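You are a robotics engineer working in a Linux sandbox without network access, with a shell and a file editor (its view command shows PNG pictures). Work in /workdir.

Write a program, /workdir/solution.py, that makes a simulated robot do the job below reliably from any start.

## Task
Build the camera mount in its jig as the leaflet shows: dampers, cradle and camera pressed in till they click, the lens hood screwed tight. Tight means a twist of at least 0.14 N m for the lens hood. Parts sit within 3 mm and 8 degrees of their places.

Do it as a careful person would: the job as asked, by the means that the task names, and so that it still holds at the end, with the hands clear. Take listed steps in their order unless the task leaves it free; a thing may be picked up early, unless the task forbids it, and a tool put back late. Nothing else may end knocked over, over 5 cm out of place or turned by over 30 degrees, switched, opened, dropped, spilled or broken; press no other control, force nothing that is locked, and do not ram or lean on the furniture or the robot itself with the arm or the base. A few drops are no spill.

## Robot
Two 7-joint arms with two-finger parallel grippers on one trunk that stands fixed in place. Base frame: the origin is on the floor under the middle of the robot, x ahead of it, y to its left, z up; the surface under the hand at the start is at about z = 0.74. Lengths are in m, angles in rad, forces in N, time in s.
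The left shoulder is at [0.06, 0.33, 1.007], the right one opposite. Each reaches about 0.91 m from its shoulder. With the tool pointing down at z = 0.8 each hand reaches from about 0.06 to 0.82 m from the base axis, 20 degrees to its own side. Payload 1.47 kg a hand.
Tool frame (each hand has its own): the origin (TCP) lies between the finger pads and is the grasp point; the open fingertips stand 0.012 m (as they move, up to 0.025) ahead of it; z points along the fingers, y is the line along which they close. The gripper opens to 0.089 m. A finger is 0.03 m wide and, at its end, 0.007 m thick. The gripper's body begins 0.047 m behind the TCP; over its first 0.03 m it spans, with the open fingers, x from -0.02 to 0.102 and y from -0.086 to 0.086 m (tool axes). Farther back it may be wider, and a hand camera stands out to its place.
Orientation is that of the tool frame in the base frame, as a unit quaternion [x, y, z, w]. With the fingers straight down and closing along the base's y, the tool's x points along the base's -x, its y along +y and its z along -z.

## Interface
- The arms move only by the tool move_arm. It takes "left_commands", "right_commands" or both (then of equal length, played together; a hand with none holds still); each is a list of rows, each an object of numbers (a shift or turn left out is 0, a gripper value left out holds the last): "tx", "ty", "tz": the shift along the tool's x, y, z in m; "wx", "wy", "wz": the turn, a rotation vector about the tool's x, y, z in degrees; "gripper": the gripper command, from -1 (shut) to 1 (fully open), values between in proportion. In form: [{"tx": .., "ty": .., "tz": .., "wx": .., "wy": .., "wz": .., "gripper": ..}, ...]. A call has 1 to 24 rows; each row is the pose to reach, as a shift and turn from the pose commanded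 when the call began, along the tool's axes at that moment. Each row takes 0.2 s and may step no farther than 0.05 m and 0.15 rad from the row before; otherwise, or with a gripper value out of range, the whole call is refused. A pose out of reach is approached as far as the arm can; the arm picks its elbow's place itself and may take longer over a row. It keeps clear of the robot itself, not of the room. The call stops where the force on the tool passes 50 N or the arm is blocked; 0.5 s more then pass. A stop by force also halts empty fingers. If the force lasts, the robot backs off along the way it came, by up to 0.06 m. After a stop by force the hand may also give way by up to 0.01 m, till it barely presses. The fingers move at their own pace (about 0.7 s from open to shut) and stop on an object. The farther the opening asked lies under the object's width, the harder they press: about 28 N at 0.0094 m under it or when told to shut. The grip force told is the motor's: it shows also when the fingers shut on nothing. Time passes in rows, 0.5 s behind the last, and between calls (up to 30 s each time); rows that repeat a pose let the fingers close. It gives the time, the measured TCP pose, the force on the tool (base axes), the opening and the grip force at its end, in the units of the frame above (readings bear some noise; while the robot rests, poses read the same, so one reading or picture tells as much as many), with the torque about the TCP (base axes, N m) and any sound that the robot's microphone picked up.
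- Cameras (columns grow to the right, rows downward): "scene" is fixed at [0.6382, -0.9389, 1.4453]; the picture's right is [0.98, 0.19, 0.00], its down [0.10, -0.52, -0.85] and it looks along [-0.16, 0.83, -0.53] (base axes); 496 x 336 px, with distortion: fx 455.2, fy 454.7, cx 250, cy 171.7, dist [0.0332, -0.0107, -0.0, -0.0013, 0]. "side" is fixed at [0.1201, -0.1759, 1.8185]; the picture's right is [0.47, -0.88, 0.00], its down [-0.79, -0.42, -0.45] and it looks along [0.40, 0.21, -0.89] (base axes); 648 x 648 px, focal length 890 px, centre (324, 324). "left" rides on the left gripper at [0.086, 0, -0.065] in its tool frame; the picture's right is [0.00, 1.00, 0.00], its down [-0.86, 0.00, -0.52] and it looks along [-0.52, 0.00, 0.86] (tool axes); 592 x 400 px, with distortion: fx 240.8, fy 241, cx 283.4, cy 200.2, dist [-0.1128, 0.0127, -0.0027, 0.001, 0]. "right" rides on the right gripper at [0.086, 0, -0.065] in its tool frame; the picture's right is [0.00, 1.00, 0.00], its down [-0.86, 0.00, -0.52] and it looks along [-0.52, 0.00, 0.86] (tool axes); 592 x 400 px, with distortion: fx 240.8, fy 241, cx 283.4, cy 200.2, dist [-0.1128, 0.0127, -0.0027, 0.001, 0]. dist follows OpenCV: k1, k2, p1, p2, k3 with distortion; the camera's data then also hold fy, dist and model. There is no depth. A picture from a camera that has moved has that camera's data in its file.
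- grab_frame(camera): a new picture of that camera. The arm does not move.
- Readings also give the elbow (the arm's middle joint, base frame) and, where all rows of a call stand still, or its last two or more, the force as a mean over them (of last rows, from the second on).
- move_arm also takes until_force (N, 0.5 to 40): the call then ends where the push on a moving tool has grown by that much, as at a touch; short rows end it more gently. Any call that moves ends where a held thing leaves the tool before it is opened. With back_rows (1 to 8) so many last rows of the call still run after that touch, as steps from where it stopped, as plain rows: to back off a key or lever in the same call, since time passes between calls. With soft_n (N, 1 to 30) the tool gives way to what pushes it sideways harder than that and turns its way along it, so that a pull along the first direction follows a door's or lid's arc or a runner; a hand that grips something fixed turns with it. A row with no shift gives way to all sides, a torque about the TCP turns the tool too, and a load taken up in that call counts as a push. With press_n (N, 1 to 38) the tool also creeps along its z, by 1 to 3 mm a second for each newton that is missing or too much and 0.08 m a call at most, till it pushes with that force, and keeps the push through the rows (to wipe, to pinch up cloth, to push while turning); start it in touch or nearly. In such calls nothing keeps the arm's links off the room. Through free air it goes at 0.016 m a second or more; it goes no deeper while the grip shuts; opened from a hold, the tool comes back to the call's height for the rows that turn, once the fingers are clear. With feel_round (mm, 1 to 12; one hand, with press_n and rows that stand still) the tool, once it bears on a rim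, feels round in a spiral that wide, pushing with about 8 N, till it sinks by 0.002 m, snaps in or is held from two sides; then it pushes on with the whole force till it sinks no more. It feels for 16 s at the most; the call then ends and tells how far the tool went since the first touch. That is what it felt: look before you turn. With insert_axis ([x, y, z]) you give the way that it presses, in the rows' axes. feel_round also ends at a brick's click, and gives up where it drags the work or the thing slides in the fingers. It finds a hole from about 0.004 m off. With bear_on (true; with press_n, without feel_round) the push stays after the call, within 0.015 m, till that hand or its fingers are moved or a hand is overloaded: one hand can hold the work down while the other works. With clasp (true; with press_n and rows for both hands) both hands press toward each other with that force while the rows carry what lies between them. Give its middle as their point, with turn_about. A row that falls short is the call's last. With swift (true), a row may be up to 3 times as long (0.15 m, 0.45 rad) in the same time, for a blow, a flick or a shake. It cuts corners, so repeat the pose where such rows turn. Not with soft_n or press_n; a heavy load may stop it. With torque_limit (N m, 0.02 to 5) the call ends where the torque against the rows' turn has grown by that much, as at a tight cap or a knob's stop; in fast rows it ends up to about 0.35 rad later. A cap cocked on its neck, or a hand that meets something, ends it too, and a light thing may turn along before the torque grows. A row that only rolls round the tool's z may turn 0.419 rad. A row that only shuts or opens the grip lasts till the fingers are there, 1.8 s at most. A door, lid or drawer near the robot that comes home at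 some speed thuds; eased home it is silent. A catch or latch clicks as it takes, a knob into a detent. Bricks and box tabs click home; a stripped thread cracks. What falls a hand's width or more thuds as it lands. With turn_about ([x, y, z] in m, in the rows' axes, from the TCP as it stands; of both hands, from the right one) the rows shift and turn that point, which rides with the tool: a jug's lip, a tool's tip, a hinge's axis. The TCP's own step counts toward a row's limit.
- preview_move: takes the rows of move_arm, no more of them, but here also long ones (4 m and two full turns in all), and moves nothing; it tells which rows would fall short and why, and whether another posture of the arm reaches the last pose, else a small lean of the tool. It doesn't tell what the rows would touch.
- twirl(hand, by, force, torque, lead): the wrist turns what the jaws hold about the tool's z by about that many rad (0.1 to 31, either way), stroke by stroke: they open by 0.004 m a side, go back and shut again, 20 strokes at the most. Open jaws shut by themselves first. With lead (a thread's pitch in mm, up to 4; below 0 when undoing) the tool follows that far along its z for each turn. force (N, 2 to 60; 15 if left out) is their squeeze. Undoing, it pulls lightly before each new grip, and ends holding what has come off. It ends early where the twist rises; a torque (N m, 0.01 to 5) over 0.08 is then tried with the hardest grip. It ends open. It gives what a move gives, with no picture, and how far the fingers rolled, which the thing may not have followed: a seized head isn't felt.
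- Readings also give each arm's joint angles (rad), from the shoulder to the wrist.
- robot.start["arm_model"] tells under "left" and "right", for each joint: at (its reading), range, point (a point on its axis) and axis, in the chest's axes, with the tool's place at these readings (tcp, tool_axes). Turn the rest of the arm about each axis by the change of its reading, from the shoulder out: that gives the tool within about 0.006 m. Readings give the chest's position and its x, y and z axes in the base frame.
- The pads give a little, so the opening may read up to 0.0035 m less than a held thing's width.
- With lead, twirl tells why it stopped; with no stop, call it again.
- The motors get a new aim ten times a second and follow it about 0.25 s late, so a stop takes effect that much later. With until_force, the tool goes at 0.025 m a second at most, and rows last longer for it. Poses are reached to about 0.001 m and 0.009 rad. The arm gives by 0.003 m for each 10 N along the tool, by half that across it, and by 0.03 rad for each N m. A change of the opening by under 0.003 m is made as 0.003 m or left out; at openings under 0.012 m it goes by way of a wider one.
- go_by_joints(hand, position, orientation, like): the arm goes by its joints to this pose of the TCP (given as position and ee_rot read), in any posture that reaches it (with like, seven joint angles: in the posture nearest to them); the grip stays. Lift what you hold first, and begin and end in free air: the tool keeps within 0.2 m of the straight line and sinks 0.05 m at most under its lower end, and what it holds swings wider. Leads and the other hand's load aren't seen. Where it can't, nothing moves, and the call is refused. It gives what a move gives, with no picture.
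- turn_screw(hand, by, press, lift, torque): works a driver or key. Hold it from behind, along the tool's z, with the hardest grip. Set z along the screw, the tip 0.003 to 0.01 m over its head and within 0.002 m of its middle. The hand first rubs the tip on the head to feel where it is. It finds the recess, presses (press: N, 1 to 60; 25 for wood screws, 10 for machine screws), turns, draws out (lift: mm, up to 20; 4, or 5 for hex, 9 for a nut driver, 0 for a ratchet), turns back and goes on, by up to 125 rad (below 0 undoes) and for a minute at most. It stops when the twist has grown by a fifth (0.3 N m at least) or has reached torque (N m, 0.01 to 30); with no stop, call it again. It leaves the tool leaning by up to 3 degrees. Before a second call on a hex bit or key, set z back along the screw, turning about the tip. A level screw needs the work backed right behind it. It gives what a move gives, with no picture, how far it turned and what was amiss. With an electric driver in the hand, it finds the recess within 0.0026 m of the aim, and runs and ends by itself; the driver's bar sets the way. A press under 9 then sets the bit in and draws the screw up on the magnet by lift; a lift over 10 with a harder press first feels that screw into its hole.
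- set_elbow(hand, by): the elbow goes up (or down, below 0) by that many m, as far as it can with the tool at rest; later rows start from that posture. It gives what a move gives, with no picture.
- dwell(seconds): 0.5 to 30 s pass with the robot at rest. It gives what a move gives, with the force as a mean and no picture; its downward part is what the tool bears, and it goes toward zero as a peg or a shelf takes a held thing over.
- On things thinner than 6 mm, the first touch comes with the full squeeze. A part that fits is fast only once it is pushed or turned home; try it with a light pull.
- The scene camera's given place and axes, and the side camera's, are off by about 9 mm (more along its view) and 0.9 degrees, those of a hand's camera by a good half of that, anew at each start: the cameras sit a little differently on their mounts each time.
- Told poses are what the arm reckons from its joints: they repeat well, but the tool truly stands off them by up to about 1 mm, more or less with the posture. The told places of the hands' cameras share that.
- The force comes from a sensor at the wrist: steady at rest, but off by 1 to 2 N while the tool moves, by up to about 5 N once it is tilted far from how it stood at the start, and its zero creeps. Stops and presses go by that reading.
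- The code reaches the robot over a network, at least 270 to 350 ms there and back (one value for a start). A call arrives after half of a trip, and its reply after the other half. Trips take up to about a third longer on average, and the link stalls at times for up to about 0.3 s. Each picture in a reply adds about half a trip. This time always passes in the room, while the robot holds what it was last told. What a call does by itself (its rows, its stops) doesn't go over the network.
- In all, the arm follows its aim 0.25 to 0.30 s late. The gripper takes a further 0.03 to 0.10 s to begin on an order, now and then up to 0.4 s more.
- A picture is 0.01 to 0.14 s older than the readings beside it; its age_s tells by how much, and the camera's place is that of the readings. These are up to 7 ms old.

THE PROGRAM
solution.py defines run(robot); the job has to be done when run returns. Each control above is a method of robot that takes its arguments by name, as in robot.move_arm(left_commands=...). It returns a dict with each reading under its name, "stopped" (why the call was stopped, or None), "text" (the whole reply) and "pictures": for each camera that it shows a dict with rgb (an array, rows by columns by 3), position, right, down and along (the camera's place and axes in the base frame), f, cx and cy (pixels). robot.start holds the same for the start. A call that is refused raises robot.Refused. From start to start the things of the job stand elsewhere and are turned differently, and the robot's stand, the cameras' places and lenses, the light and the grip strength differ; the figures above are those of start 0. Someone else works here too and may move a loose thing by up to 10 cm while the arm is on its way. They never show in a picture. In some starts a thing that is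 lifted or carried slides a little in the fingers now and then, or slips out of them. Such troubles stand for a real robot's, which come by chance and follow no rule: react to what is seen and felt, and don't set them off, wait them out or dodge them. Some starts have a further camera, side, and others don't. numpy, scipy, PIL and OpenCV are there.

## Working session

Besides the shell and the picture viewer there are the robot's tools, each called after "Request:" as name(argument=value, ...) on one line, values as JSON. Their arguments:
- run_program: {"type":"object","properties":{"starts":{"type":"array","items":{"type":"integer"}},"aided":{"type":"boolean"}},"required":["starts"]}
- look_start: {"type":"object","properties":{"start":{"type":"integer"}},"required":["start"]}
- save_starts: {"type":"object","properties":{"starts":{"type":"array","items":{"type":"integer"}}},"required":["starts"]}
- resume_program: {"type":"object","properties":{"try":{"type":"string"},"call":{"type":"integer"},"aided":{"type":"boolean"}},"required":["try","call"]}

Start 0 reads:
time_s: 0.0
left_position: [0.4497, 0.2172, 1.0139]
left_ee_rot: [0.0, 1.0, 0.0, 0.0]
left_wrist_force: [0.0, 0.0, 0.0]
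left_torque: [0.0, 0.0, 0.0]
left_finger_gap: 0.0888
left_grip_force: 0.0
left_joint angles: [1.337, -0.421, -0.906, 2.145, -0.342, 1.285, -2.564]
left_elbow: [0.079, 0.4271, 1.2881]
right_position: [0.3867, -0.5613, 1.0697]
right_ee_rot: [0.0, 1.0, 0.0, 0.0]
right_wrist_force: [0.0, 0.0, 0.0]
right_torque: [0.0, 0.0, 0.0]
right_finger_gap: 0.0888
right_grip_force: 0.0
right_joint angles: [-0.833, -0.271, 0.187, 2.021, 0.051, 1.388, 2.48]
right_elbow: [0.048, -0.302, 1.303]
chest position: [0.0001, -0.0002, 1.0069]
chest axes: [[1.0, -0.0002, 0.0], [0.0002, 1.0, 0.0], [0.0, 0.0, 1.0]]
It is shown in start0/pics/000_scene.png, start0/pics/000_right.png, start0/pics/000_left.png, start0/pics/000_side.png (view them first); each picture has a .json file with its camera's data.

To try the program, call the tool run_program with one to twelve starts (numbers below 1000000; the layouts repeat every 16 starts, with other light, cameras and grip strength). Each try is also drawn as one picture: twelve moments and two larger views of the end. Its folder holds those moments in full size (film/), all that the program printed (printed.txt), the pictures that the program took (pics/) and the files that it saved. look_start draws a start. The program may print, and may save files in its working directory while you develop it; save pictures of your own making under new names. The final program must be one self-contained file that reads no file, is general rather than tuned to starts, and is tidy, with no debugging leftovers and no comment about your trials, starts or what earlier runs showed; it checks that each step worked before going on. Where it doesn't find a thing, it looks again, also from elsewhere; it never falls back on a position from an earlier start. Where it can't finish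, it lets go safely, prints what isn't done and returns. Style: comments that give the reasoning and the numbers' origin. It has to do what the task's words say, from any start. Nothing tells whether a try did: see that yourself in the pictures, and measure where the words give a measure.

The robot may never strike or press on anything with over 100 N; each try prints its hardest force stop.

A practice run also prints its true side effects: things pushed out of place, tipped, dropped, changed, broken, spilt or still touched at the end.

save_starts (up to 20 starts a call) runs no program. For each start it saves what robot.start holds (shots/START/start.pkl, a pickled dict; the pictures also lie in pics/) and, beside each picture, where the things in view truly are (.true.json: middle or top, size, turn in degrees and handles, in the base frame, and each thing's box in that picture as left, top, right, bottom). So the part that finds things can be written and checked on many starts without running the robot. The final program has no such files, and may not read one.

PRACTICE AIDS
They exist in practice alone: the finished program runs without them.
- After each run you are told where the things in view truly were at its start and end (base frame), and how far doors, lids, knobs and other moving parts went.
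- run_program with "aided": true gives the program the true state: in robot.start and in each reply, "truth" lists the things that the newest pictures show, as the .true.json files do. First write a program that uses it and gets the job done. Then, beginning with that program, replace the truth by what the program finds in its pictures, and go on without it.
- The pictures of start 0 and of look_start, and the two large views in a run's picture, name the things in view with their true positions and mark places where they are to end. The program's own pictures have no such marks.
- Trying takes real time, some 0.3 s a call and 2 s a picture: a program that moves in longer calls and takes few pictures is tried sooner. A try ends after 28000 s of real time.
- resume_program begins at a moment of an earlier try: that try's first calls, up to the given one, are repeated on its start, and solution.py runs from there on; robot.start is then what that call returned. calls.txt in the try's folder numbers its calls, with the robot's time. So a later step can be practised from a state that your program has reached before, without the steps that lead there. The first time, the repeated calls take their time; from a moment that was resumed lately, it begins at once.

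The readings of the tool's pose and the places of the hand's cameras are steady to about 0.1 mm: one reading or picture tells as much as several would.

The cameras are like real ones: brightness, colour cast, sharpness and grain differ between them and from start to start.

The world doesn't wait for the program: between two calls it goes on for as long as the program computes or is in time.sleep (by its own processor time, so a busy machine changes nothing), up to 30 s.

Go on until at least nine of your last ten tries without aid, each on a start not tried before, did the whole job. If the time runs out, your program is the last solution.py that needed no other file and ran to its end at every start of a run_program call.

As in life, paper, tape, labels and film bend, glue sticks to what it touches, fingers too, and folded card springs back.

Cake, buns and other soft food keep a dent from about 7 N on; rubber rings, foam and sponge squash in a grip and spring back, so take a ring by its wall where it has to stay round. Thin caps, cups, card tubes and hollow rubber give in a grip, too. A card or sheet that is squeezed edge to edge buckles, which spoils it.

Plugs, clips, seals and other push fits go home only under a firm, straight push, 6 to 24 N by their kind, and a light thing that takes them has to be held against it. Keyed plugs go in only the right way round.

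```bash
cd /workdir && ls -laR . | head -50 && cat start0/pics/*.json | head -150; nproc; free -g; python3 -c "import cv2, scipy, numpy; print(cv2.__version__, scipy.__version__, numpy.__version__)"
```

```text
.:
total 16
drwxr-xr-x  4 agent agent 4096 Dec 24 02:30 .
drwxr-xr-x 22 root  root  4096 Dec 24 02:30 ..
drwxr-xr-x  2 agent agent 4096 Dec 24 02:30 pics
drwxr-xr-x  3 agent agent 4096 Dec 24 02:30 start0

./pics:
total 8
drwxr-xr-x 2 agent agent 4096 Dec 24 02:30 .
drwxr-xr-x 4 agent agent 4096 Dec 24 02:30 ..

./start0:
total 12
drwxr-xr-x 3 agent agent 4096 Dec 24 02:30 .
drwxr-xr-x 4 agent agent 4096 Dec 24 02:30 ..
drwxr-xr-x 2 agent agent 4096 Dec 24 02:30 pics

./start0/pics:
total 1556
drwxr-xr-x 2 agent agent   4096 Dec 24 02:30 .
drwxr-xr-x 3 agent agent   4096 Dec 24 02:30 ..
-rw-r--r-- 1 agent agent    273 Jan  1  1970 000_left.json
-rw-r--r-- 1 agent agent 354178 Jan  1  1970 000_left.png
-rw-r--r-- 1 agent agent    273 Jan  1  1970 000_right.json
-rw-r--r-- 1 agent agent 283000 Jan  1  1970 000_right.png
-rw-r--r-- 1 agent agent    274 Jan  1  1970 000_scene.json
-rw-r--r-- 1 agent agent 242506 Jan  1  1970 000_scene.png
-rw-r--r-- 1 agent agent    195 Jan  1  1970 000_side.json
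-rw-r--r-- 1 agent agent 679750 Jan  1  1970 000_side.png
{"position": [0.3634, 0.2172, 1.0788], "right": [0.0011, 1.0, 0.0001], "down": [0.8558, -0.001, 0.5173], "along": [0.5173, -0.0005, -0.8558], "f": 240.8, "cx": 283.4, "cy": 200.2, "fy": 241.0, "dist": [-0.1128, 0.0127, -0.0027, 0.001, 0], "model": "radial", "age_s": 0.044}{"position": [0.2998, -0.5614, 1.1351], "right": [0.0005, 1.0, -0.0], "down": [0.8558, -0.0004, 0.5173], "along": [0.5173, -0.0002, -0.8558], "f": 240.8, "cx": 283.4, "cy": 200.2, "fy": 241.0, "dist": [-0.1128, 0.0127, -0.0027, 0.001, 0], "model": "radial", "age_s": 0.024}{"position": [0.6382, -0.9389, 1.4453], "right": [0.9816, 0.1907, 0.0], "down": [0.1007, -0.5182, -0.8493], "along": [-0.162, 0.8337, -0.5279], "f": 455.2, "cx": 250.0, "cy": 171.7, "fy": 454.7, "dist": [0.0332, -0.0107, -0.0, -0.0013, 0], "model": "radial", "age_s": 0.039}{"position": [0.1201, -0.1759, 1.8185], "right": [0.4731, -0.881, 0.0], "down": [-0.7868, -0.4225, -0.45], "along": [0.3964, 0.2129, -0.893], "f": 890.2, "cx": 324.0, "cy": 324.0, "age_s": 0.054}2
               total        used        free      shared  buff/cache   available
Mem:               3           0           3           0           0           3
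Swap:              0           0           0
4.12.0 1.16.1 2.3.5
```

View /workdir/start0/pics/000_scene.png

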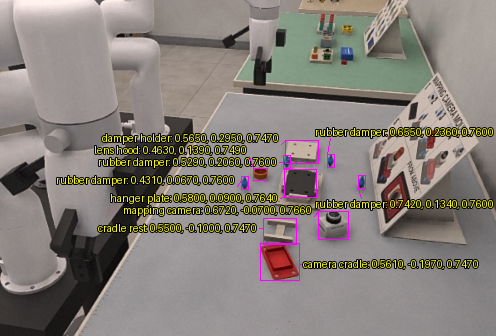

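View /workdir/start0/pics/000_side.png

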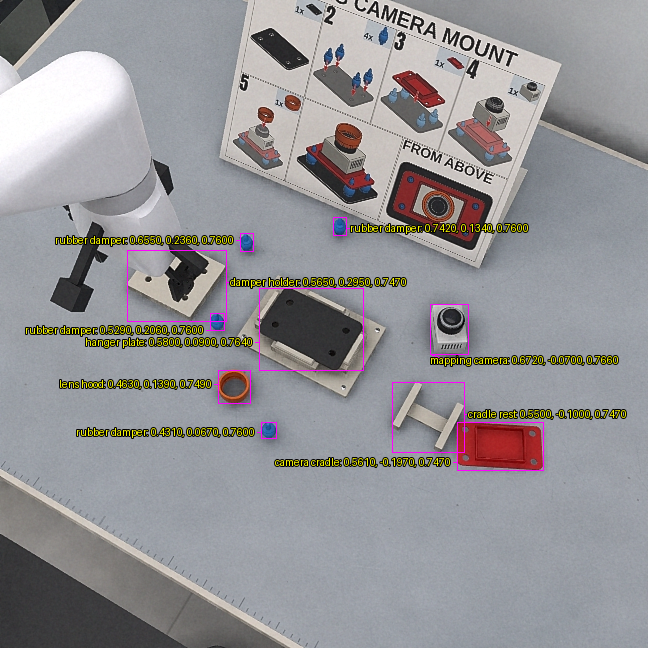

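View /workdir/start0/pics/000_left.png

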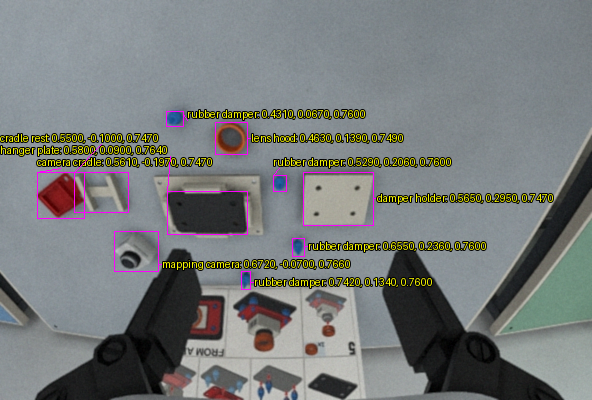

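View /workdir/start0/pics/000_right.png

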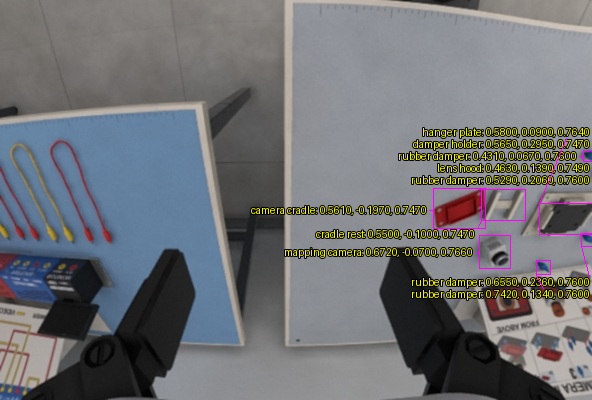

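Request:
save_starts(starts=[0,1,2,3,4,5,6,7,8,9,10,11,12,13,14,15])

```text
shots/0: start.pkl, pics/000_scene.true.json, pics/000_right.true.json, pics/000_left.true.json, pics/000_side.true.json
shots/1: start.pkl, pics/000_scene.true.json, pics/000_right.true.json, pics/000_left.true.json, pics/000_side.true.json
shots/2: start.pkl, pics/000_scene.true.json, pics/000_right.true.json, pics/000_left.true.json, pics/000_side.true.json
shots/3: start.pkl, pics/000_scene.true.json, pics/000_right.true.json, pics/000_left.true.json, pics/000_side.true.json
shots/4: start.pkl, pics/000_scene.true.json, pics/000_right.true.json, pics/000_left.true.json, pics/000_side.true.json
shots/5: start.pkl, pics/000_scene.true.json, pics/000_right.true.json, pics/000_left.true.json, pics/000_side.true.json
shots/6: start.pkl, pics/000_scene.true.json, pics/000_right.true.json, pics/000_left.true.json, pics/000_side.true.json
shots/7: start.pkl, pics/000_scene.true.json, pics/000_right.true.json, pics/000_left.true.json, pics/000_side.true.json
shots/8: start.pkl, pics/000_scene.true.json, pics/000_right.true.json, pics/000_left.true.json, pics/000_side.true.json
shots/9: start.pkl, pics/000_scene.true.json, pics/000_right.true.json, pics/000_left.true.json, pics/000_side.true.json
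shots/10: start.pkl, pics/000_scene.true.json, pics/000_right.true.json, pics/000_left.true.json, pics/000_side.true.json
shots/11: start.pkl, pics/000_scene.true.json, pics/000_right.true.json, pics/000_left.true.json, pics/000_side.true.json
shots/12: start.pkl, pics/000_scene.true.json, pics/000_right.true.json, pics/000_left.true.json, pics/000_side.true.json
shots/13: start.pkl, pics/000_scene.true.json, pics/000_right.true.json, pics/000_left.true.json, pics/000_side.true.json
shots/14: start.pkl, pics/000_scene.true.json, pics/000_right.true.json, pics/000_left.true.json, pics/000_side.true.json
shots/15: start.pkl, pics/000_scene.true.json, pics/000_right.true.json, pics/000_left.true.json, pics/000_side.true.json
```

```bash
cd /workdir && ls -R shots/0 shots/1 && cat shots/0/pics/000_side.true.json && python3 -c "
import pickle
d=pickle.load(open('shots/0/start.pkl','rb'))
for k,v in d.items():
    if k=='pictures':
        for c,p in v.items():
            print(c,{kk:(vv if kk!='rgb' else vv.shape) for kk,vv in p.items()})
    else: print(k,repr(v))
"
```

```text
shots/0:
pics
start.pkl

shots/0/pics:
000_left.json
000_left.png
000_left.true.json
000_right.json
000_right.png
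000_right.true.json
000_scene.json
000_scene.png
000_scene.true.json
000_side.json
000_side.png
000_side.true.json

shots/1:
pics
start.pkl

shots/1/pics:
000_left.json
000_left.png
000_left.true.json
000_right.json
000_right.png
000_right.true.json
000_scene.json
000_scene.png
000_scene.true.json
000_side.json
000_side.png
000_side.true.json
{"time_s": 0.0, "things": [{"name": "rubber damper", "centre": [0.655, 0.236, 0.76], "size": [0.019, 0.019, 0.04], "yaw": 63.0, "tilt": 0, "foot_top_z": [0.74, 0.78], "box": [240, 233, 253, 251]}, {"name": "rubber damper", "centre": [0.431, 0.067, 0.76], "size": [0.019, 0.019, 0.04], "yaw": 152.0, "tilt": 0, "foot_top_z": [0.74, 0.78], "box": [261, 422, 276, 438]}, {"name": "rubber damper", "centre": [0.742, 0.134, 0.76], "size": [0.019, 0.019, 0.04], "yaw": 13.0, "tilt": 0, "foot_top_z": [0.74, 0.78], "box": [333, 217, 346, 235]}, {"name": "rubber damper", "centre": [0.529, 0.206, 0.76], "size": [0.019, 0.019, 0.04], "yaw": 10.0, "tilt": 0, "foot_top_z": [0.74, 0.78], "box": [210, 313, 224, 330]}, {"name": "camera cradle", "centre": [0.561, -0.197, 0.747], "size": [0.108, 0.058, 0.013], "yaw": -65.0, "tilt": 0, "foot_top_z": [0.74, 0.753], "box": [457, 422, 543, 470]}, {"name": "mapping camera", "centre": [0.672, -0.07, 0.766], "size": [0.058, 0.04, 0.052], "yaw": 32.0, "tilt": 0, "foot_top_z": [0.74, 0.792], "box": [430, 304, 468, 354]}, {"name": "lens hood", "centre": [0.463, 0.139, 0.749], "size": [0.041, 0.041, 0.018], "yaw": -135.0, "tilt": 0, "foot_top_z": [0.74, 0.758], "box": [218, 370, 250, 403]}, {"name": "damper holder", "centre": [0.565, 0.295, 0.747], "size": [0.104, 0.092, 0.014], "yaw": -90.0, "tilt": 0, "foot_top_z": [0.74, 0.754], "box": [127, 250, 226, 321]}, {"name": "hanger plate", "centre": [0.58, 0.09, 0.764],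 "size": [0.122, 0.078, 0.004], "yaw": -90.0, "tilt": 0, "foot_top_z": [0.762, 0.766], "box": [259, 288, 363, 370]}, {"name": "cradle rest", "centre": [0.55, -0.1, 0.747], "size": [0.07, 0.068, 0.014], "yaw": -90.0, "tilt": 0, "foot_top_z": [0.74, 0.754], "box": [392, 382, 464, 452]}]}stopped None
text 'time_s: 0.0\nleft_position: [0.4497, 0.2172, 1.0139]\nleft_ee_rot: [0.0, 1.0, 0.0, 0.0]\nleft_wrist_force: [0.0, 0.0, 0.0]\nleft_torque: [0.0, 0.0, 0.0]\nleft_finger_gap: 0.0888\nleft_grip_force: 0.0\nleft_joint angles: [1.337, -0.421, -0.906, 2.145, -0.342, 1.285, -2.564]\nleft_elbow: [0.079, 0.4271, 1.2881]\nright_position: [0.3867, -0.5613, 1.0697]\nright_ee_rot: [0.0, 1.0, 0.0, 0.0]\nright_wrist_force: [0.0, 0.0, 0.0]\nright_torque: [0.0, 0.0, 0.0]\nright_finger_gap: 0.0888\nright_grip_force: 0.0\nright_joint angles: [-0.833, -0.271, 0.187, 2.021, 0.051, 1.388, 2.48]\nright_elbow: [0.048, -0.302, 1.303]\nchest position: [0.0001, -0.0002, 1.0069]\nchest axes: [[1.0, -0.0002, 0.0], [0.0002, 1.0, 0.0], [0.0, 0.0, 1.0]]'
time_s 0.0
left_position [0.4497, 0.2172, 1.0139]
left_ee_rot [0.0, 1.0, 0.0, 0.0]
left_wrist_force [0.0, 0.0, 0.0]
left_torque [0.0, 0.0, 0.0]
left_finger_gap 0.0888
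left_grip_force 0.0
left_joint angles [1.337, -0.421, -0.906, 2.145, -0.342, 1.285, -2.564]
left_elbow [0.079, 0.4271, 1.2881]
right_position [0.3867, -0.5613, 1.0697]
right_ee_rot [0.0, 1.0, 0.0, 0.0]
right_wrist_force [0.0, 0.0, 0.0]
right_torque [0.0, 0.0, 0.0]
right_finger_gap 0.0888
right_grip_force 0.0
right_joint angles [-0.833, -0.271, 0.187, 2.021, 0.051, 1.388, 2.48]
right_elbow [0.048, -0.302, 1.303]
chest position [0.0001, -0.0002, 1.0069]
chest axes [[1.0, -0.0002, 0.0], [0.0002, 1.0, 0.0], [0.0, 0.0, 1.0]]
scene {'position': array([ 0.6382, -0.9389,  1.4453]), 'right': array([0.9816, 0.1907, 0.    ]), 'down': array([ 0.1007, -0.5182, -0.8493]), 'along': array([-0.162 ,  0.8337, -0.5279]), 'f': 455.2, 'cx': 250.0, 'cy': 171.7, 'fy': 454.7, 'dist': array([ 0.0332, -0.0107, -0.    , -0.0013,  0.    ]), 'model': 'radial', 'age_s': 0.039, 'rgb': (336, 496, 3)}
right {'position': array([ 0.2998, -0.5614,  1.1351]), 'right': array([ 5.e-04,  1.e+00, -0.e+00]), 'down': array([ 8.558e-01, -4.000e-04,  5.173e-01]), 'along': array([ 5.173e-01, -2.000e-04, -8.558e-01]), 'f': 240.8, 'cx': 283.4, 'cy': 200.2, 'fy': 241.0, 'dist': array([-0.1128,  0.0127, -0.0027,  0.001 ,  0.    ]), 'model': 'radial', 'age_s': 0.024, 'rgb': (400, 592, 3)}
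left {'position': array([0.3634, 0.2172, 1.0788]), 'right': array([1.1e-03, 1.0e+00, 1.0e-04]), 'down': array([ 0.8558, -0.001 ,  0.5173]), 'along': array([ 5.173e-01, -5.000e-04, -8.558e-01]), 'f': 240.8, 'cx': 283.4, 'cy': 200.2, 'fy': 241.0, 'dist': array([-0.1128,  0.0127, -0.0027,  0.001 ,  0.    ]), 'model': 'radial', 'age_s': 0.044, 'rgb': (400, 592, 3)}
side {'position': array([ 0.1201, -0.1759,  1.8185]), 'right': array([ 0.4731, -0.881 ,  0.    ]), 'down': array([-0.7868, -0.4225, -0.45  ]), 'along': array([ 0.3964,  0.2129, -0.893 ]), 'f': 890.2, 'cx': 324.0, 'cy': 324.0, 'age_s': 0.054, 'rgb': (648, 648, 3)}
arm_model {'left': {'at': [1.33727, -0.42115, -0.906, 2.14431, -0.34243, 1.28386, -2.56476], 'range': [[-3.05433, 3.05433], [-2.02458, 2.05949], [-3.05433, 3.05433], [-0.05236, 3.15905], [-3.05433, 3.05433], [-1.65806, 3.10669], [-3.05433, 3.05433]], 'point': [[0.06, 0.33, 0.0], [0.06, 0.33, 0.0], [0.0323, 0.4465, 0.2674], [0.0793, 0.4274, 0.2806], [0.3862, 0.2588, 0.2536], [0.3862, 0.2588, 0.2536], [0.4499, 0.2173, 0.1566]], 'axis': [[0.0, 0.0, -1.0], [0.9729, 0.2314, 0.0], [0.0946, -0.3978, -0.9126], [0.434, 0.8415, -0.3218], [-0.8039, 0.523, 0.2833], [0.5454, 0.8382, 0.0003], [0.0001, -0.0004, 1.0]], 'slides': [False, False, False, False, False, False, False], 'tcp': [0.4498, 0.2174, 0.0068], 'tool_axes': [[-1.0, -0.0001, 0.0001], [-0.0001, 1.0, 0.0004], [-0.0001, 0.0004, -1.0]]}, 'right': {'at': [-0.83252, -0.27105, 0.1871, 2.02161, 0.05044, 1.38736, 2.47924], 'range': [[-3.05433, 3.05433], [-2.02458, 2.05949], [-3.05433, 3.05433], [-0.05236, 3.15905], [-3.05433, 3.05433], [-1.65806, 3.10669], [-3.05433, 3.05433]], 'point': [[0.06, -0.33, 0.0], [0.06, -0.33, 0.0], [0.0072, -0.272, 0.2823], [0.0479, -0.3022, 0.2961], [0.3271, -0.5146, 0.3095], [0.3271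, -0.5146, 0.3095], [0.387, -0.5613, 0.2125]], 'axis': [[0.0, 0.0, 1.0], [0.7397, 0.673, 0.0], [-0.1802, 0.1981, 0.9635], [0.6062, 0.7937, -0.0498], [0.7757, -0.604, -0.183], [0.6143, 0.7891, -0.0002], [-0.0006, 0.0002, -1.0]], 'slides': [False, False, False, False, False, False, False], 'tcp': [0.387, -0.5613, 0.0627], 'tool_axes': [[-1.0, -0.0008, 0.0006], [-0.0008, 1.0, 0.0002], [-0.0006, 0.0002, -1.0]]}}
```

```bash
cd /workdir && cat > summ.py <<'E'
import json,glob,pickle,sys
for s in sys.argv[1:]:
    T={}
    for f in glob.glob(f'shots/{s}/pics/*.true.json'):
        for t in json.load(open(f))['things']:
            T[(t['name'],tuple(t['centre']))]=t
    d=pickle.load(open(f'shots/{s}/start.pkl','rb'))
    print('==',s,list(d['pictures']),d['left_position'],d['right_position'],d['left_ee_rot'],d['right_ee_rot'],d['chest position'])
    for k in sorted(T):
        t=T[k]; print('  ',t['name'],t['centre'],t['size'],t['yaw'],t['tilt'],t['foot_top_z'],{a:b for a,b in t.items() if a not in('name','centre','size','yaw','tilt','foot_top_z','box')})
E
python3 summ.py $(seq 0 15)
python3 -c "
from PIL import Image
im=Image.open('shots/0/pics/000_side.png').crop((200,0,580,290)).resize((1520,1160),Image.LANCZOS); im.save('/tmp/a.png')"
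```

```text
== 0 ['scene', 'right', 'left', 'side'] [0.4497, 0.2172, 1.0139] [0.3867, -0.5613, 1.0697] [0.0, 1.0, 0.0, 0.0] [0.0, 1.0, 0.0, 0.0] [0.0001, -0.0002, 1.0069]
   camera cradle [0.561, -0.197, 0.747] [0.108, 0.058, 0.013] -65.0 0 [0.74, 0.753] {}
   cradle rest [0.55, -0.1, 0.747] [0.07, 0.068, 0.014] -90.0 0 [0.74, 0.754] {}
   damper holder [0.565, 0.295, 0.747] [0.104, 0.092, 0.014] -90.0 0 [0.74, 0.754] {}
   hanger plate [0.58, 0.09, 0.764] [0.122, 0.078, 0.004] -90.0 0 [0.762, 0.766] {}
   lens hood [0.463, 0.139, 0.749] [0.041, 0.041, 0.018] -135.0 0 [0.74, 0.758] {}
   mapping camera [0.672, -0.07, 0.766] [0.058, 0.04, 0.052] 32.0 0 [0.74, 0.792] {}
   rubber damper [0.431, 0.067, 0.76] [0.019, 0.019, 0.04] 152.0 0 [0.74, 0.78] {}
   rubber damper [0.529, 0.206, 0.76] [0.019, 0.019, 0.04] 10.0 0 [0.74, 0.78] {}
   rubber damper [0.655, 0.236, 0.76] [0.019, 0.019, 0.04] 63.0 0 [0.74, 0.78] {}
   rubber damper [0.742, 0.134, 0.76] [0.019, 0.019, 0.04] 13.0 0 [0.74, 0.78] {}
== 1 ['scene', 'right', 'left', 'side'] [0.4039, 0.2259, 1.0348] [0.386, -0.0695, 1.0626] [0.0, 1.0, 0.0, 0.0] [0.001, 1.0, 0.0, 0.0] [0.0001, -0.0001, 1.0071]
   camera cradle [0.411, -0.064, 0.747] [0.108, 0.058, 0.013] 31.0 0 [0.74, 0.753] {}
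   cradle rest [0.55, -0.1, 0.747] [0.07, 0.068, 0.014] -90.0 0 [0.74, 0.754] {}
   damper holder [0.565, 0.295, 0.747] [0.104, 0.092, 0.014] -90.0 0 [0.74, 0.754] {}
   hanger plate [0.58, 0.09, 0.764] [0.122, 0.078, 0.004] -90.0 0 [0.762, 0.766] {}
   lens hood [0.442, 0.082, 0.749] [0.041, 0.041, 0.018] -61.0 0 [0.74, 0.758] {}
   mapping camera [0.635, -0.043, 0.766] [0.058, 0.04, 0.052] 118.0 0 [0.74, 0.792] {}
   rubber damper [0.367, 0.21, 0.76] [0.019, 0.019, 0.04] -129.0 0 [0.74, 0.78] {}
   rubber damper [0.469, 0.148, 0.76] [0.019, 0.019, 0.04] 90.0 0 [0.74, 0.78] {}
   rubber damper [0.668, 0.106, 0.76] [0.019, 0.019, 0.04] 142.0 0 [0.74, 0.78] {}
   rubber damper [0.706, 0.193, 0.76] [0.019, 0.019, 0.04] 47.0 0 [0.74, 0.78] {}
== 2 ['scene', 'right', 'left', 'side'] [0.4739, 0.2537, 1.023] [0.43, -0.1716, 1.055] [0.001, 1.0, -0.001, 0.0] [0.0, 1.0, 0.0, 0.001] [0.0, -0.0, 1.0069]
   camera cradle [0.617, -0.188, 0.76] [0.108, 0.058, 0.013] -148.0 15 [0.74, 0.78] {}
   cradle rest [0.6, -0.15, 0.747] [0.07, 0.068, 0.014] -90.0 0 [0.74, 0.754] {}
   damper holder [0.615, 0.245, 0.747] [0.104, 0.092, 0.014] -90.0 0 [0.74, 0.754] {}
   hanger plate [0.63, 0.04, 0.764] [0.122, 0.078, 0.004] -90.0 0 [0.762, 0.766] {}
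   lens hood [0.528, -0.048, 0.749] [0.041, 0.041, 0.018] 111.0 0 [0.74, 0.758] {}
   mapping camera [0.843, -0.16, 0.766] [0.058, 0.04, 0.052] -70.0 0 [0.74, 0.792] {}
   rubber damper [0.457, 0.084, 0.76] [0.019, 0.019, 0.04] -9.0 0 [0.74, 0.78] {}
   rubber damper [0.703, -0.071, 0.76] [0.019, 0.019, 0.04] -146.0 0 [0.74, 0.78] {}
   rubber damper [0.716, 0.241, 0.76] [0.019, 0.019, 0.04] 75.0 0 [0.74, 0.78] {}
   rubber damper [0.724, 0.305, 0.76] [0.019, 0.019, 0.04] 10.0 0 [0.74, 0.78] {}
== 3 ['scene', 'right', 'left', 'side'] [0.3771, 0.1041, 1.085] [0.4393, -0.2575, 1.0024] [0.0, 1.0, 0.0, 0.0] [0.001, 1.0, 0.0, 0.0] [0.0, -0.0001, 1.0069]
   camera cradle [0.543, -0.256, 0.76] [0.108, 0.058, 0.013] -158.0 0 [0.754, 0.767] {}
   cradle rest [0.565, -0.287, 0.747] [0.07, 0.068, 0.014] -85.0 0 [0.74, 0.754] {}
   damper holder [0.565, 0.095, 0.747] [0.104, 0.092, 0.014] -90.0 0 [0.74, 0.754] {}
   hanger plate [0.58, -0.11, 0.764] [0.122, 0.078, 0.004] -90.0 0 [0.762, 0.766] {}
   lens hood [0.676, -0.269, 0.749] [0.041, 0.041, 0.018] 30.0 0 [0.74, 0.758] {}
   mapping camera [0.695, -0.176, 0.766] [0.058, 0.04, 0.052] 28.0 0 [0.74, 0.792] {}
   rubber damper [0.467, -0.041, 0.76] [0.019, 0.019, 0.04] -52.0 0 [0.74, 0.78] {}
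   rubber damper [0.558, 0.197, 0.76] [0.019, 0.019, 0.04] 61.0 0 [0.74, 0.78] {}
   rubber damper [0.667, 0.042, 0.76] [0.019, 0.019, 0.04] -12.0 0 [0.74, 0.78] {}
   rubber damper [0.701, -0.109, 0.76] [0.019, 0.019, 0.04] 90.0 0 [0.74, 0.78] {}
== 4 ['scene', 'right', 'left', 'side'] [0.3022, 0.6485, 1.063] [0.458, -0.069, 1.0101] [0.001, 1.0, 0.0, -0.001] [0.001, 1.0, 0.001, 0.001] [-0.0001, 0.0001, 1.0069]
   camera cradle [0.655, -0.262, 0.747] [0.108, 0.058, 0.013] 99.0 0 [0.74, 0.753] {}
   cradle rest [0.6, -0.1, 0.747] [0.07, 0.068, 0.014] -90.0 0 [0.74, 0.754] {}
   hanger plate [0.63, 0.09, 0.764] [0.122, 0.078, 0.004] -90.0 0 [0.762, 0.766] {}
   lens hood [0.728, 0.083, 0.749] [0.041, 0.041, 0.018] 7.0 0 [0.74, 0.758] {}
   mapping camera [0.801, -0.187, 0.766] [0.058, 0.04, 0.052] 159.0 0 [0.74, 0.792] {}
   rubber damper [0.44, 0.162, 0.76] [0.019, 0.019, 0.04] 83.0 0 [0.74, 0.78] {}
   rubber damper [0.524, 0.126, 0.76] [0.019, 0.019, 0.04] -16.0 0 [0.74, 0.78] {}
   rubber damper [0.743, 0.3, 0.76] [0.019, 0.019, 0.04] 115.0 0 [0.74, 0.78] {}
   rubber damper [0.759, 0.397, 0.76] [0.019, 0.019, 0.04] -15.0 0 [0.74, 0.78] {}
== 5 ['scene', 'right', 'left', 'side'] [0.3744, 0.1153, 1.0848] [0.4185, -0.1976, 1.0516] [0.001, 1.0, 0.001, 0.0] [0.001, 1.0, 0.0, 0.0] [-0.0001, 0.0003, 1.0071]
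   camera cradle [0.497, 0.006, 0.747] [0.108, 0.058, 0.013] 25.0 0 [0.74, 0.753] {}
   cradle rest [0.6, -0.25, 0.747] [0.07, 0.068, 0.014] -90.0 0 [0.74, 0.754] {}
   damper holder [0.615, 0.145, 0.747] [0.104, 0.092, 0.014] -90.0 0 [0.74, 0.754] {}
   hanger plate [0.63, -0.06, 0.764] [0.122, 0.078, 0.004] -90.0 0 [0.762, 0.766] {}
   lens hood [0.771, -0.003, 0.749] [0.041, 0.041, 0.018] -31.0 0 [0.74, 0.758] {}
   mapping camera [0.685, -0.252, 0.766] [0.058, 0.04, 0.052] -40.0 0 [0.74, 0.792] {}
   rubber damper [0.55, -0.184, 0.76] [0.019, 0.019, 0.04] 9.0 0 [0.74, 0.78] {}
   rubber damper [0.657, -0.18, 0.76] [0.019, 0.019, 0.04] -96.0 0 [0.74, 0.78] {}
   rubber damper [0.707, 0.2, 0.76] [0.019, 0.019, 0.04] 80.0 0 [0.74, 0.78] {}
   rubber damper [0.734, -0.183, 0.76] [0.019, 0.019, 0.04] 153.0 0 [0.74, 0.78] {}
== 6 ['scene', 'right', 'left', 'side'] [0.4355, 0.1569, 1.0138] [0.4315, -0.1669, 1.0332] [0.0, 1.0, 0.0, 0.0] [0.0, 1.0, 0.0, 0.0] [-0.0, -0.0, 1.007]
   camera cradle [0.523, -0.215, 0.76] [0.108, 0.058, 0.013] -119.0 0 [0.754, 0.767] {}
   cradle rest [0.55, -0.2, 0.747] [0.07, 0.068, 0.014] -90.0 0 [0.74, 0.754] {}
   damper holder [0.565, 0.195, 0.747] [0.104, 0.092, 0.014] -90.0 0 [0.74, 0.754] {}
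   hanger plate [0.58, -0.01, 0.764] [0.122, 0.078, 0.004] -90.0 0 [0.762, 0.766] {}
   lens hood [0.659, 0.245, 0.749] [0.041, 0.041, 0.018] -28.0 0 [0.74, 0.758] {}
   mapping camera [0.699, -0.093, 0.766] [0.058, 0.04, 0.052] -78.0 0 [0.74, 0.792] {}
   rubber damper [0.468, -0.002, 0.76] [0.019, 0.019, 0.04] -107.0 0 [0.74, 0.78] {}
   rubber damper [0.49, 0.066, 0.76] [0.019, 0.019, 0.04] 98.0 0 [0.74, 0.78] {}
   rubber damper [0.653, 0.114, 0.76] [0.019, 0.019, 0.04] -87.0 0 [0.74, 0.78] {}
   rubber damper [0.697, 0.168, 0.76] [0.019, 0.019, 0.04] -37.0 0 [0.74, 0.78] {}
== 7 ['scene', 'right', 'left', 'side'] [0.3885, 0.252, 1.1035] [0.4364, -0.1548, 1.054] [0.0, 1.0, 0.0, 0.0] [0.001, 1.0, 0.0, 0.001] [0.0, 0.0, 1.0071]
   camera cradle [0.581, -0.157, 0.756] [0.108, 0.058, 0.013] -36.0 9 [0.74, 0.772] {}
   cradle rest [0.633, -0.195, 0.747] [0.07, 0.068, 0.014] -106.0 0 [0.74, 0.754] {}
   hanger plate [0.68, 0.04, 0.764] [0.122, 0.078, 0.004] -90.0 0 [0.762, 0.766] {}
   lens hood [0.675, 0.374, 0.749] [0.041, 0.041, 0.018] -59.0 0 [0.74, 0.758] {}
   mapping camera [0.777, -0.197, 0.766] [0.058, 0.04, 0.052] -82.0 0 [0.74, 0.792] {}
   rubber damper [0.508, 0.15, 0.76] [0.019, 0.019, 0.04] 32.0 0 [0.74, 0.78] {}
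   rubber damper [0.55, 0.105, 0.76] [0.019, 0.019, 0.04] 72.0 0 [0.74, 0.78] {}
   rubber damper [0.56, 0.15, 0.76] [0.019, 0.019, 0.04] -98.0 0 [0.74, 0.78] {}
   rubber damper [0.729, -0.101, 0.76] [0.019, 0.019, 0.04] -68.0 0 [0.74, 0.78] {}
== 8 ['scene', 'right', 'left', 'side'] [0.38, 0.0948, 1.0881] [0.3871, -0.2542, 1.1044] [0.0, 1.0, 0.0, 0.0] [0.001, 1.0, 0.0, 0.001] [0.0, 0.0, 1.007]
   camera cradle [0.45, -0.124, 0.747] [0.108, 0.058, 0.013] -151.0 0 [0.74, 0.753] {}
   cradle rest [0.6, -0.3, 0.747] [0.07, 0.068, 0.014] -90.0 0 [0.74, 0.754] {}
   damper holder [0.615, 0.095, 0.747] [0.104, 0.092, 0.014] -90.0 0 [0.74, 0.754] {}
   hanger plate [0.63, -0.11, 0.764] [0.122, 0.078, 0.004] -90.0 0 [0.762, 0.766] {}
   lens hood [0.494, 0.102, 0.749] [0.041, 0.041, 0.018] -147.0 0 [0.74, 0.758] {}
   mapping camera [0.702, -0.36, 0.766] [0.058, 0.04, 0.052] 149.0 0 [0.74, 0.792] {}
   rubber damper [0.725, -0.085, 0.76] [0.019, 0.019, 0.04] 39.0 0 [0.74, 0.78] {}
   rubber damper [0.73, -0.195, 0.76] [0.019, 0.019, 0.04] -127.0 0 [0.74, 0.78] {}
   rubber damper [0.736, -0.131, 0.76] [0.019, 0.019, 0.04] 73.0 0 [0.74, 0.78] {}
   rubber damper [0.749, -0.026, 0.76] [0.019, 0.019, 0.04] 48.0 0 [0.74, 0.78] {}
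== 9 ['scene', 'right', 'left', 'side'] [0.4544, 0.6631, 1.0828] [0.4124, -0.2098, 1.0495] [0.0, 1.0, 0.0, 0.0] [0.001, 1.0, 0.0, 0.0] [0.0, 0.0002, 1.0071]
   camera cradle [0.443, -0.103, 0.747] [0.108, 0.058, 0.013] 88.0 0 [0.74, 0.753] {}
   cradle rest [0.55, -0.15, 0.747] [0.07, 0.068, 0.014] -90.0 0 [0.74, 0.754] {}
   hanger plate [0.58, 0.04, 0.764] [0.122, 0.078, 0.004] -90.0 0 [0.762, 0.766] {}
   lens hood [0.664, -0.098, 0.749] [0.041, 0.041, 0.018] -68.0 0 [0.74, 0.758] {}
   mapping camera [0.645, -0.247, 0.766] [0.058, 0.04, 0.052] 151.0 0 [0.74, 0.792] {}
   rubber damper [0.471, 0.097, 0.76] [0.019, 0.019, 0.04] -6.0 0 [0.74, 0.78] {}
   rubber damper [0.604, -0.071, 0.76] [0.019, 0.019, 0.04] -150.0 0 [0.74, 0.78] {}
   rubber damper [0.672, 0.13, 0.76] [0.019, 0.019, 0.04] 136.0 0 [0.74, 0.78] {}
   rubber damper [0.686, 0.087, 0.76] [0.019, 0.019, 0.04] -129.0 0 [0.74, 0.78] {}
== 10 ['scene', 'right', 'left', 'side'] [0.4256, 0.1816, 1.0478] [0.4572, -0.6598, 1.0745] [0.0, 1.0, 0.0, 0.0] [-0.001, 1.0, 0.0, 0.0] [0.0, 0.0001, 1.007]
   camera cradle [0.553, -0.224, 0.757] [0.108, 0.058, 0.013] -142.0 10 [0.74, 0.773] {}
   damper holder [0.565, 0.195, 0.747] [0.104, 0.092, 0.014] -90.0 0 [0.74, 0.754] {}
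   hanger plate [0.58, -0.01, 0.764] [0.122, 0.078, 0.004] -90.0 0 [0.762, 0.766] {}
   lens hood [0.696, 0.147, 0.749] [0.041, 0.041, 0.018] -144.0 0 [0.74, 0.758] {}
   mapping camera [0.674, -0.311, 0.766] [0.058, 0.04, 0.052] 149.0 0 [0.74, 0.792] {}
   rubber damper [0.437, 0.008, 0.76] [0.019, 0.019, 0.04] 154.0 0 [0.74, 0.78] {}
   rubber damper [0.44, 0.231, 0.76] [0.019, 0.019, 0.04] -40.0 0 [0.74, 0.78] {}
   rubber damper [0.471, 0.074, 0.76] [0.019, 0.019, 0.04] -103.0 0 [0.74, 0.78] {}
   rubber damper [0.483, -0.08, 0.76] [0.019, 0.019, 0.04] -59.0 0 [0.74, 0.78] {}
== 11 ['scene', 'right', 'left', 'side'] [0.432, 0.165, 1.0518] [0.4403, -0.2259, 1.0508] [0.001, 1.0, -0.001, 0.0] [0.0, 1.0, -0.001, -0.001] [-0.0001, -0.0001, 1.0071]
   camera cradle [0.393, -0.169, 0.747] [0.108, 0.058, 0.013] -82.0 0 [0.74, 0.753] {}
   cradle rest [0.55, -0.25, 0.747] [0.07, 0.068, 0.014] -90.0 0 [0.74, 0.754] {}
   damper holder [0.565, 0.145, 0.747] [0.104, 0.092, 0.014] -90.0 0 [0.74, 0.754] {}
   hanger plate [0.58, -0.06, 0.764] [0.122, 0.078, 0.004] -90.0 0 [0.762, 0.766] {}
   lens hood [0.408, -0.038, 0.749] [0.041, 0.041, 0.018] -47.0 0 [0.74, 0.758] {}
   mapping camera [0.693, -0.025, 0.766] [0.058, 0.04, 0.052] 176.0 0 [0.74, 0.792] {}
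   rubber damper [0.389, 0.09, 0.76] [0.019, 0.019, 0.04] 135.0 0 [0.74, 0.78] {}
   rubber damper [0.492, -0.065, 0.749] [0.019, 0.019, 0.04] 79.0 90 [0.736, 0.762] {}
   rubber damper [0.692, 0.105, 0.76] [0.019, 0.019, 0.04] -175.0 0 [0.74, 0.78] {}
   rubber damper [0.744, -0.143, 0.76] [0.019, 0.019, 0.04] -12.0 0 [0.74, 0.78] {}
== 12 ['scene', 'right', 'left', 'side'] [0.4331, 0.1635, 1.0637] [0.334, -0.6228, 1.0179] [0.0, 1.0, 0.0, 0.0] [-0.002, 1.0, 0.0, 0.0] [-0.0, 0.0001, 1.0068]
   camera cradle [0.687, -0.24, 0.747] [0.108, 0.058, 0.013] -3.0 0 [0.74, 0.753] {}
   damper holder [0.601, 0.133, 0.747] [0.104, 0.092, 0.014] -118.0 0 [0.74, 0.754] {}
   hanger plate [0.58, -0.06, 0.764] [0.122, 0.078, 0.004] -90.0 0 [0.762, 0.766] {}
   lens hood [0.485, 0.032, 0.749] [0.041, 0.041, 0.018] -63.0 0 [0.74, 0.758] {}
   mapping camera [0.675, -0.386, 0.766] [0.058, 0.04, 0.052] 16.0 0 [0.74, 0.792] {}
   rubber damper [0.441, -0.038, 0.76] [0.019, 0.019, 0.04] 40.0 0 [0.74, 0.78] {}
   rubber damper [0.491, 0.304, 0.76] [0.019, 0.019, 0.04] 43.0 0 [0.74, 0.78] {}
   rubber damper [0.666, 0.096, 0.749] [0.019, 0.019, 0.04] -119.0 90 [0.738, 0.76] {}
   rubber damper [0.723, 0.01, 0.76] [0.019, 0.019, 0.04] 128.0 0 [0.74, 0.78] {}
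== 13 ['scene', 'right', 'left', 'side'] [0.3799, 0.2638, 1.0851] [0.3838, -0.0775, 1.0894] [-0.001, 1.0, 0.0, 0.001] [0.0, 1.0, 0.0, 0.0] [-0.0, 0.0, 1.0069]
   camera cradle [0.496, 0.088, 0.747] [0.108, 0.058, 0.013] -172.0 0 [0.74, 0.753] {}
   cradle rest [0.6, -0.15, 0.747] [0.07, 0.068, 0.014] -90.0 0 [0.74, 0.754] {}
   damper holder [0.615, 0.245, 0.747] [0.104, 0.092, 0.014] -90.0 0 [0.74, 0.754] {}
   hanger plate [0.63, 0.04, 0.764] [0.122, 0.078, 0.004] -90.0 0 [0.762, 0.766] {}
   lens hood [0.519, -0.031, 0.749] [0.041, 0.041, 0.018] -127.0 0 [0.74, 0.758] {}
   mapping camera [0.752, -0.061, 0.766] [0.058, 0.04, 0.052] -106.0 0 [0.74, 0.792] {}
   rubber damper [0.674, 0.358, 0.76] [0.019, 0.019, 0.04] -33.0 0 [0.74, 0.78] {}
   rubber damper [0.69, 0.198, 0.76] [0.019, 0.019, 0.04] -4.0 0 [0.74, 0.78] {}
   rubber damper [0.737, 0.011, 0.76] [0.019, 0.019, 0.04] 64.0 0 [0.74, 0.78] {}
   rubber damper [0.756, 0.139, 0.76] [0.019, 0.019, 0.04] -135.0 0 [0.74, 0.78] {}
== 14 ['scene', 'right', 'left', 'side'] [0.4404, 0.2785, 1.0128] [0.4443, -0.13, 1.0224] [0.0, 1.0, 0.0, 0.0] [0.001, 1.0, 0.0, 0.0] [0.0003, 0.0001, 1.0068]
   camera cradle [0.685, -0.226, 0.747] [0.108, 0.058, 0.013] 3.0 0 [0.74, 0.753] {}
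   cradle rest [0.55, -0.15, 0.747] [0.07, 0.068, 0.014] -90.0 0 [0.74, 0.754] {}
   damper holder [0.43, 0.127, 0.747] [0.104, 0.092, 0.014] -87.0 0 [0.74, 0.754] {}
   hanger plate [0.58, 0.04, 0.764] [0.122, 0.078, 0.004] -90.0 0 [0.762, 0.766] {}
   lens hood [0.631, -0.089, 0.749] [0.041, 0.041, 0.018] -7.0 0 [0.74, 0.758] {}
   mapping camera [0.688, 0.123, 0.766] [0.058, 0.04, 0.052] -113.0 0 [0.74, 0.792] {}
   rubber damper [0.404, 0.205, 0.749] [0.019, 0.019, 0.04] 179.0 90 [0.738, 0.76] {}
   rubber damper [0.511, 0.282, 0.76] [0.019, 0.019, 0.04] 165.0 0 [0.74, 0.78] {}
   rubber damper [0.567, 0.315, 0.76] [0.019, 0.019, 0.04] -29.0 0 [0.74, 0.78] {}
   rubber damper [0.687, 0.363, 0.76] [0.019, 0.019, 0.04] -121.0 0 [0.74, 0.78] {}
== 15 ['scene', 'right', 'left', 'side'] [0.4038, 0.2262, 1.0381] [0.4389, -0.1466, 1.0649] [0.002, 1.0, -0.001, 0.001] [0.001, 1.0, 0.0, 0.001] [0.0, -0.0, 1.0071]
   camera cradle [0.491, -0.225, 0.747] [0.108, 0.058, 0.013] 77.0 0 [0.74, 0.753] {}
   cradle rest [0.6, -0.15, 0.747] [0.07, 0.068, 0.014] -90.0 0 [0.74, 0.754] {}
   damper holder [0.615, 0.245, 0.747] [0.104, 0.092, 0.014] -90.0 0 [0.74, 0.754] {}
   hanger plate [0.63, 0.04, 0.764] [0.122, 0.078, 0.004] -90.0 0 [0.762, 0.766] {}
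   lens hood [0.724, 0.212, 0.749] [0.041, 0.041, 0.018] 87.0 0 [0.74, 0.758] {}
   mapping camera [0.733, 0.018, 0.766] [0.058, 0.04, 0.052] 35.0 0 [0.74, 0.792] {}
   rubber damper [0.446, 0.12, 0.76] [0.019, 0.019, 0.04] -3.0 0 [0.74, 0.78] {}
   rubber damper [0.454, 0.057, 0.76] [0.019, 0.019, 0.04] 124.0 0 [0.74, 0.78] {}
   rubber damper [0.616, 0.156, 0.76] [0.019, 0.019, 0.04] 136.0 0 [0.74, 0.78] {}
   rubber damper [0.653, 0.33, 0.76] [0.019, 0.019, 0.04] 67.0 0 [0.74, 0.78] {}
```

View /tmp/a.png

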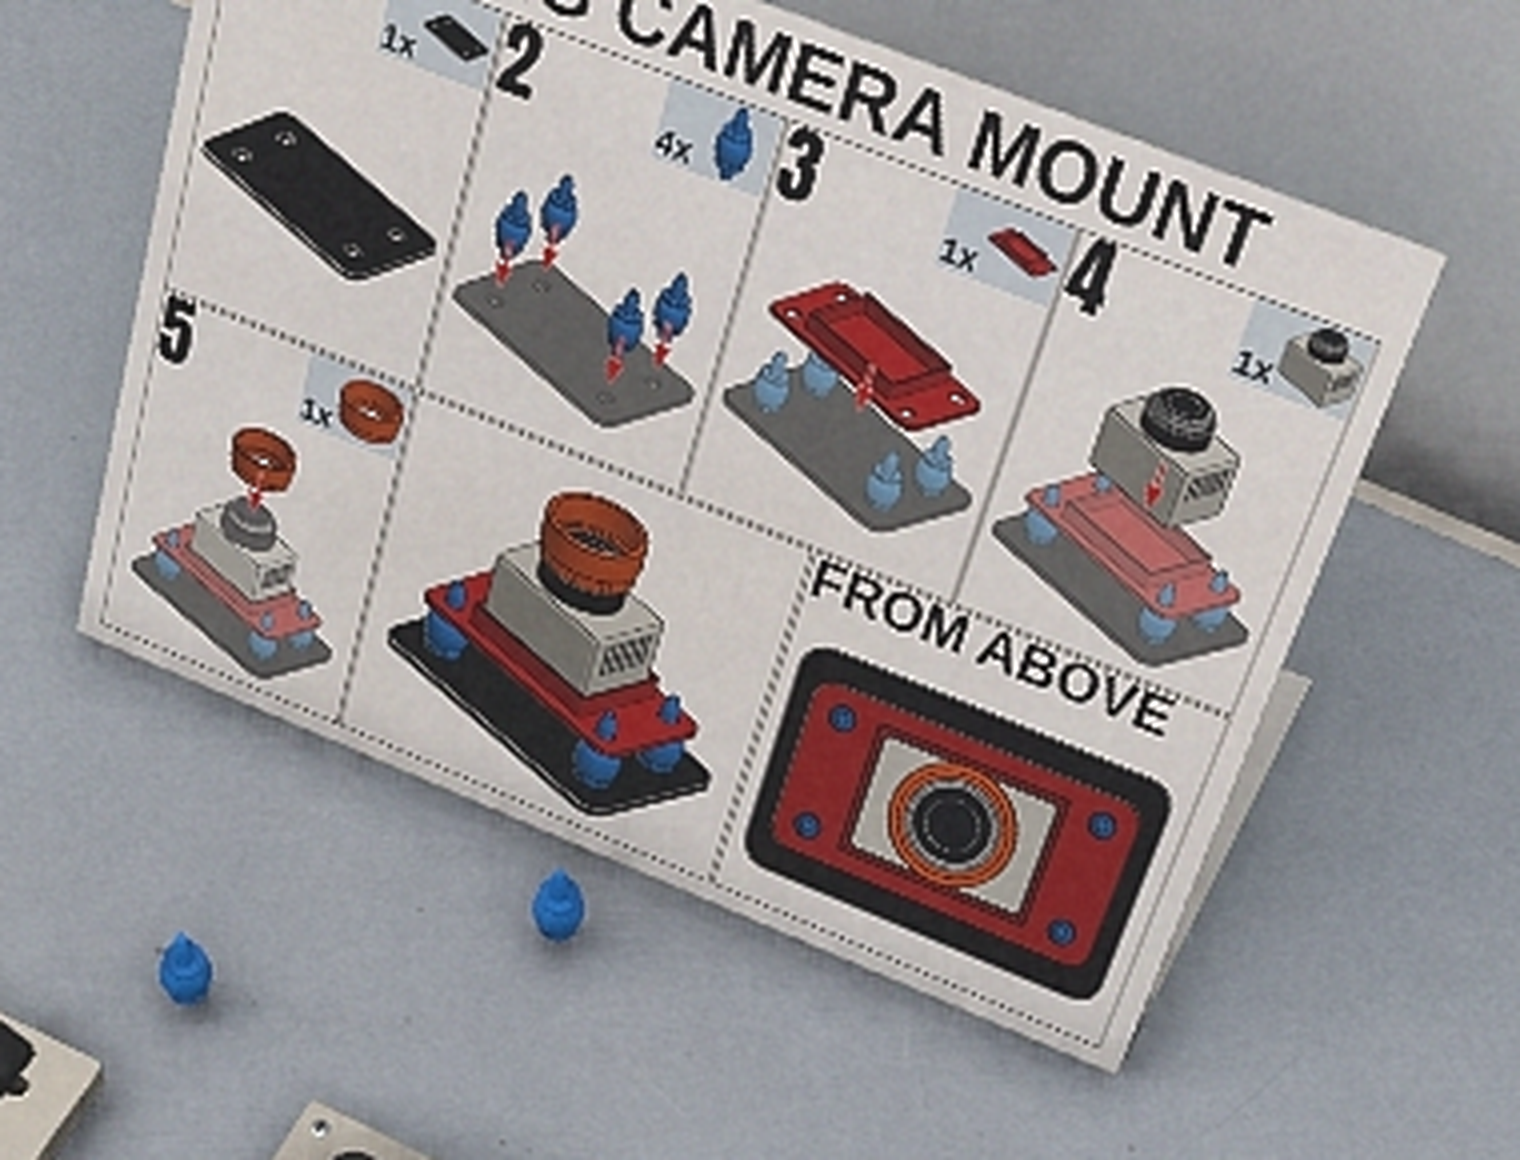

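```bash
cd /workdir && cat > mont.py <<'E'
import sys
from PIL import Image, ImageDraw
def mont(files,out,cols=3,scale=1.0,crop=None,labels=None):
    ims=[Image.open(f).convert('RGB') for f in files]
    if crop: ims=[i.crop(crop) for i in ims]
    ims=[i.resize((int(i.width*scale),int(i.height*scale)),Image.LANCZOS) for i in ims]
    w=max(i.width for i in ims);h=max(i.height for i in ims)
    rows=(len(ims)+cols-1)//cols
    M=Image.new('RGB',(w*cols,h*rows))
    d=ImageDraw.Draw(M)
    for k,i in enumerate(ims):
        M.paste(i,((k%cols)*w,(k//cols)*h))
        d.text(((k%cols)*w+3,(k//cols)*h+3),(labels[k] if labels else files[k][-34:]),fill=(255,255,0))
    M.save(out)
if __name__=='__main__':
    import argparse
    p=argparse.ArgumentParser();p.add_argument('f',nargs='+');p.add_argument('-c',type=int,default=3);p.add_argument('-s',type=float,default=1);p.add_argument('-o',default='/tmp/a.png');p.add_argument('-r',default=None)
    a=p.parse_args();mont(a.f,a.o,a.c,a.s,tuple(map(int,a.r.split(','))) if a.r else None)
E
python3 mont.py shots/{1,2,3,4,5,6}/pics/000_side.png -o /tmp/a.png -s 0.9; python3 mont.py shots/{7,8,9,10,11,12}/pics/000_side.png -o /tmp/b.png -s 0.9; python3 mont.py shots/{13,14,15}/pics/000_side.png -o /tmp/c.png -s 0.9
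```

```text
(no output)
```

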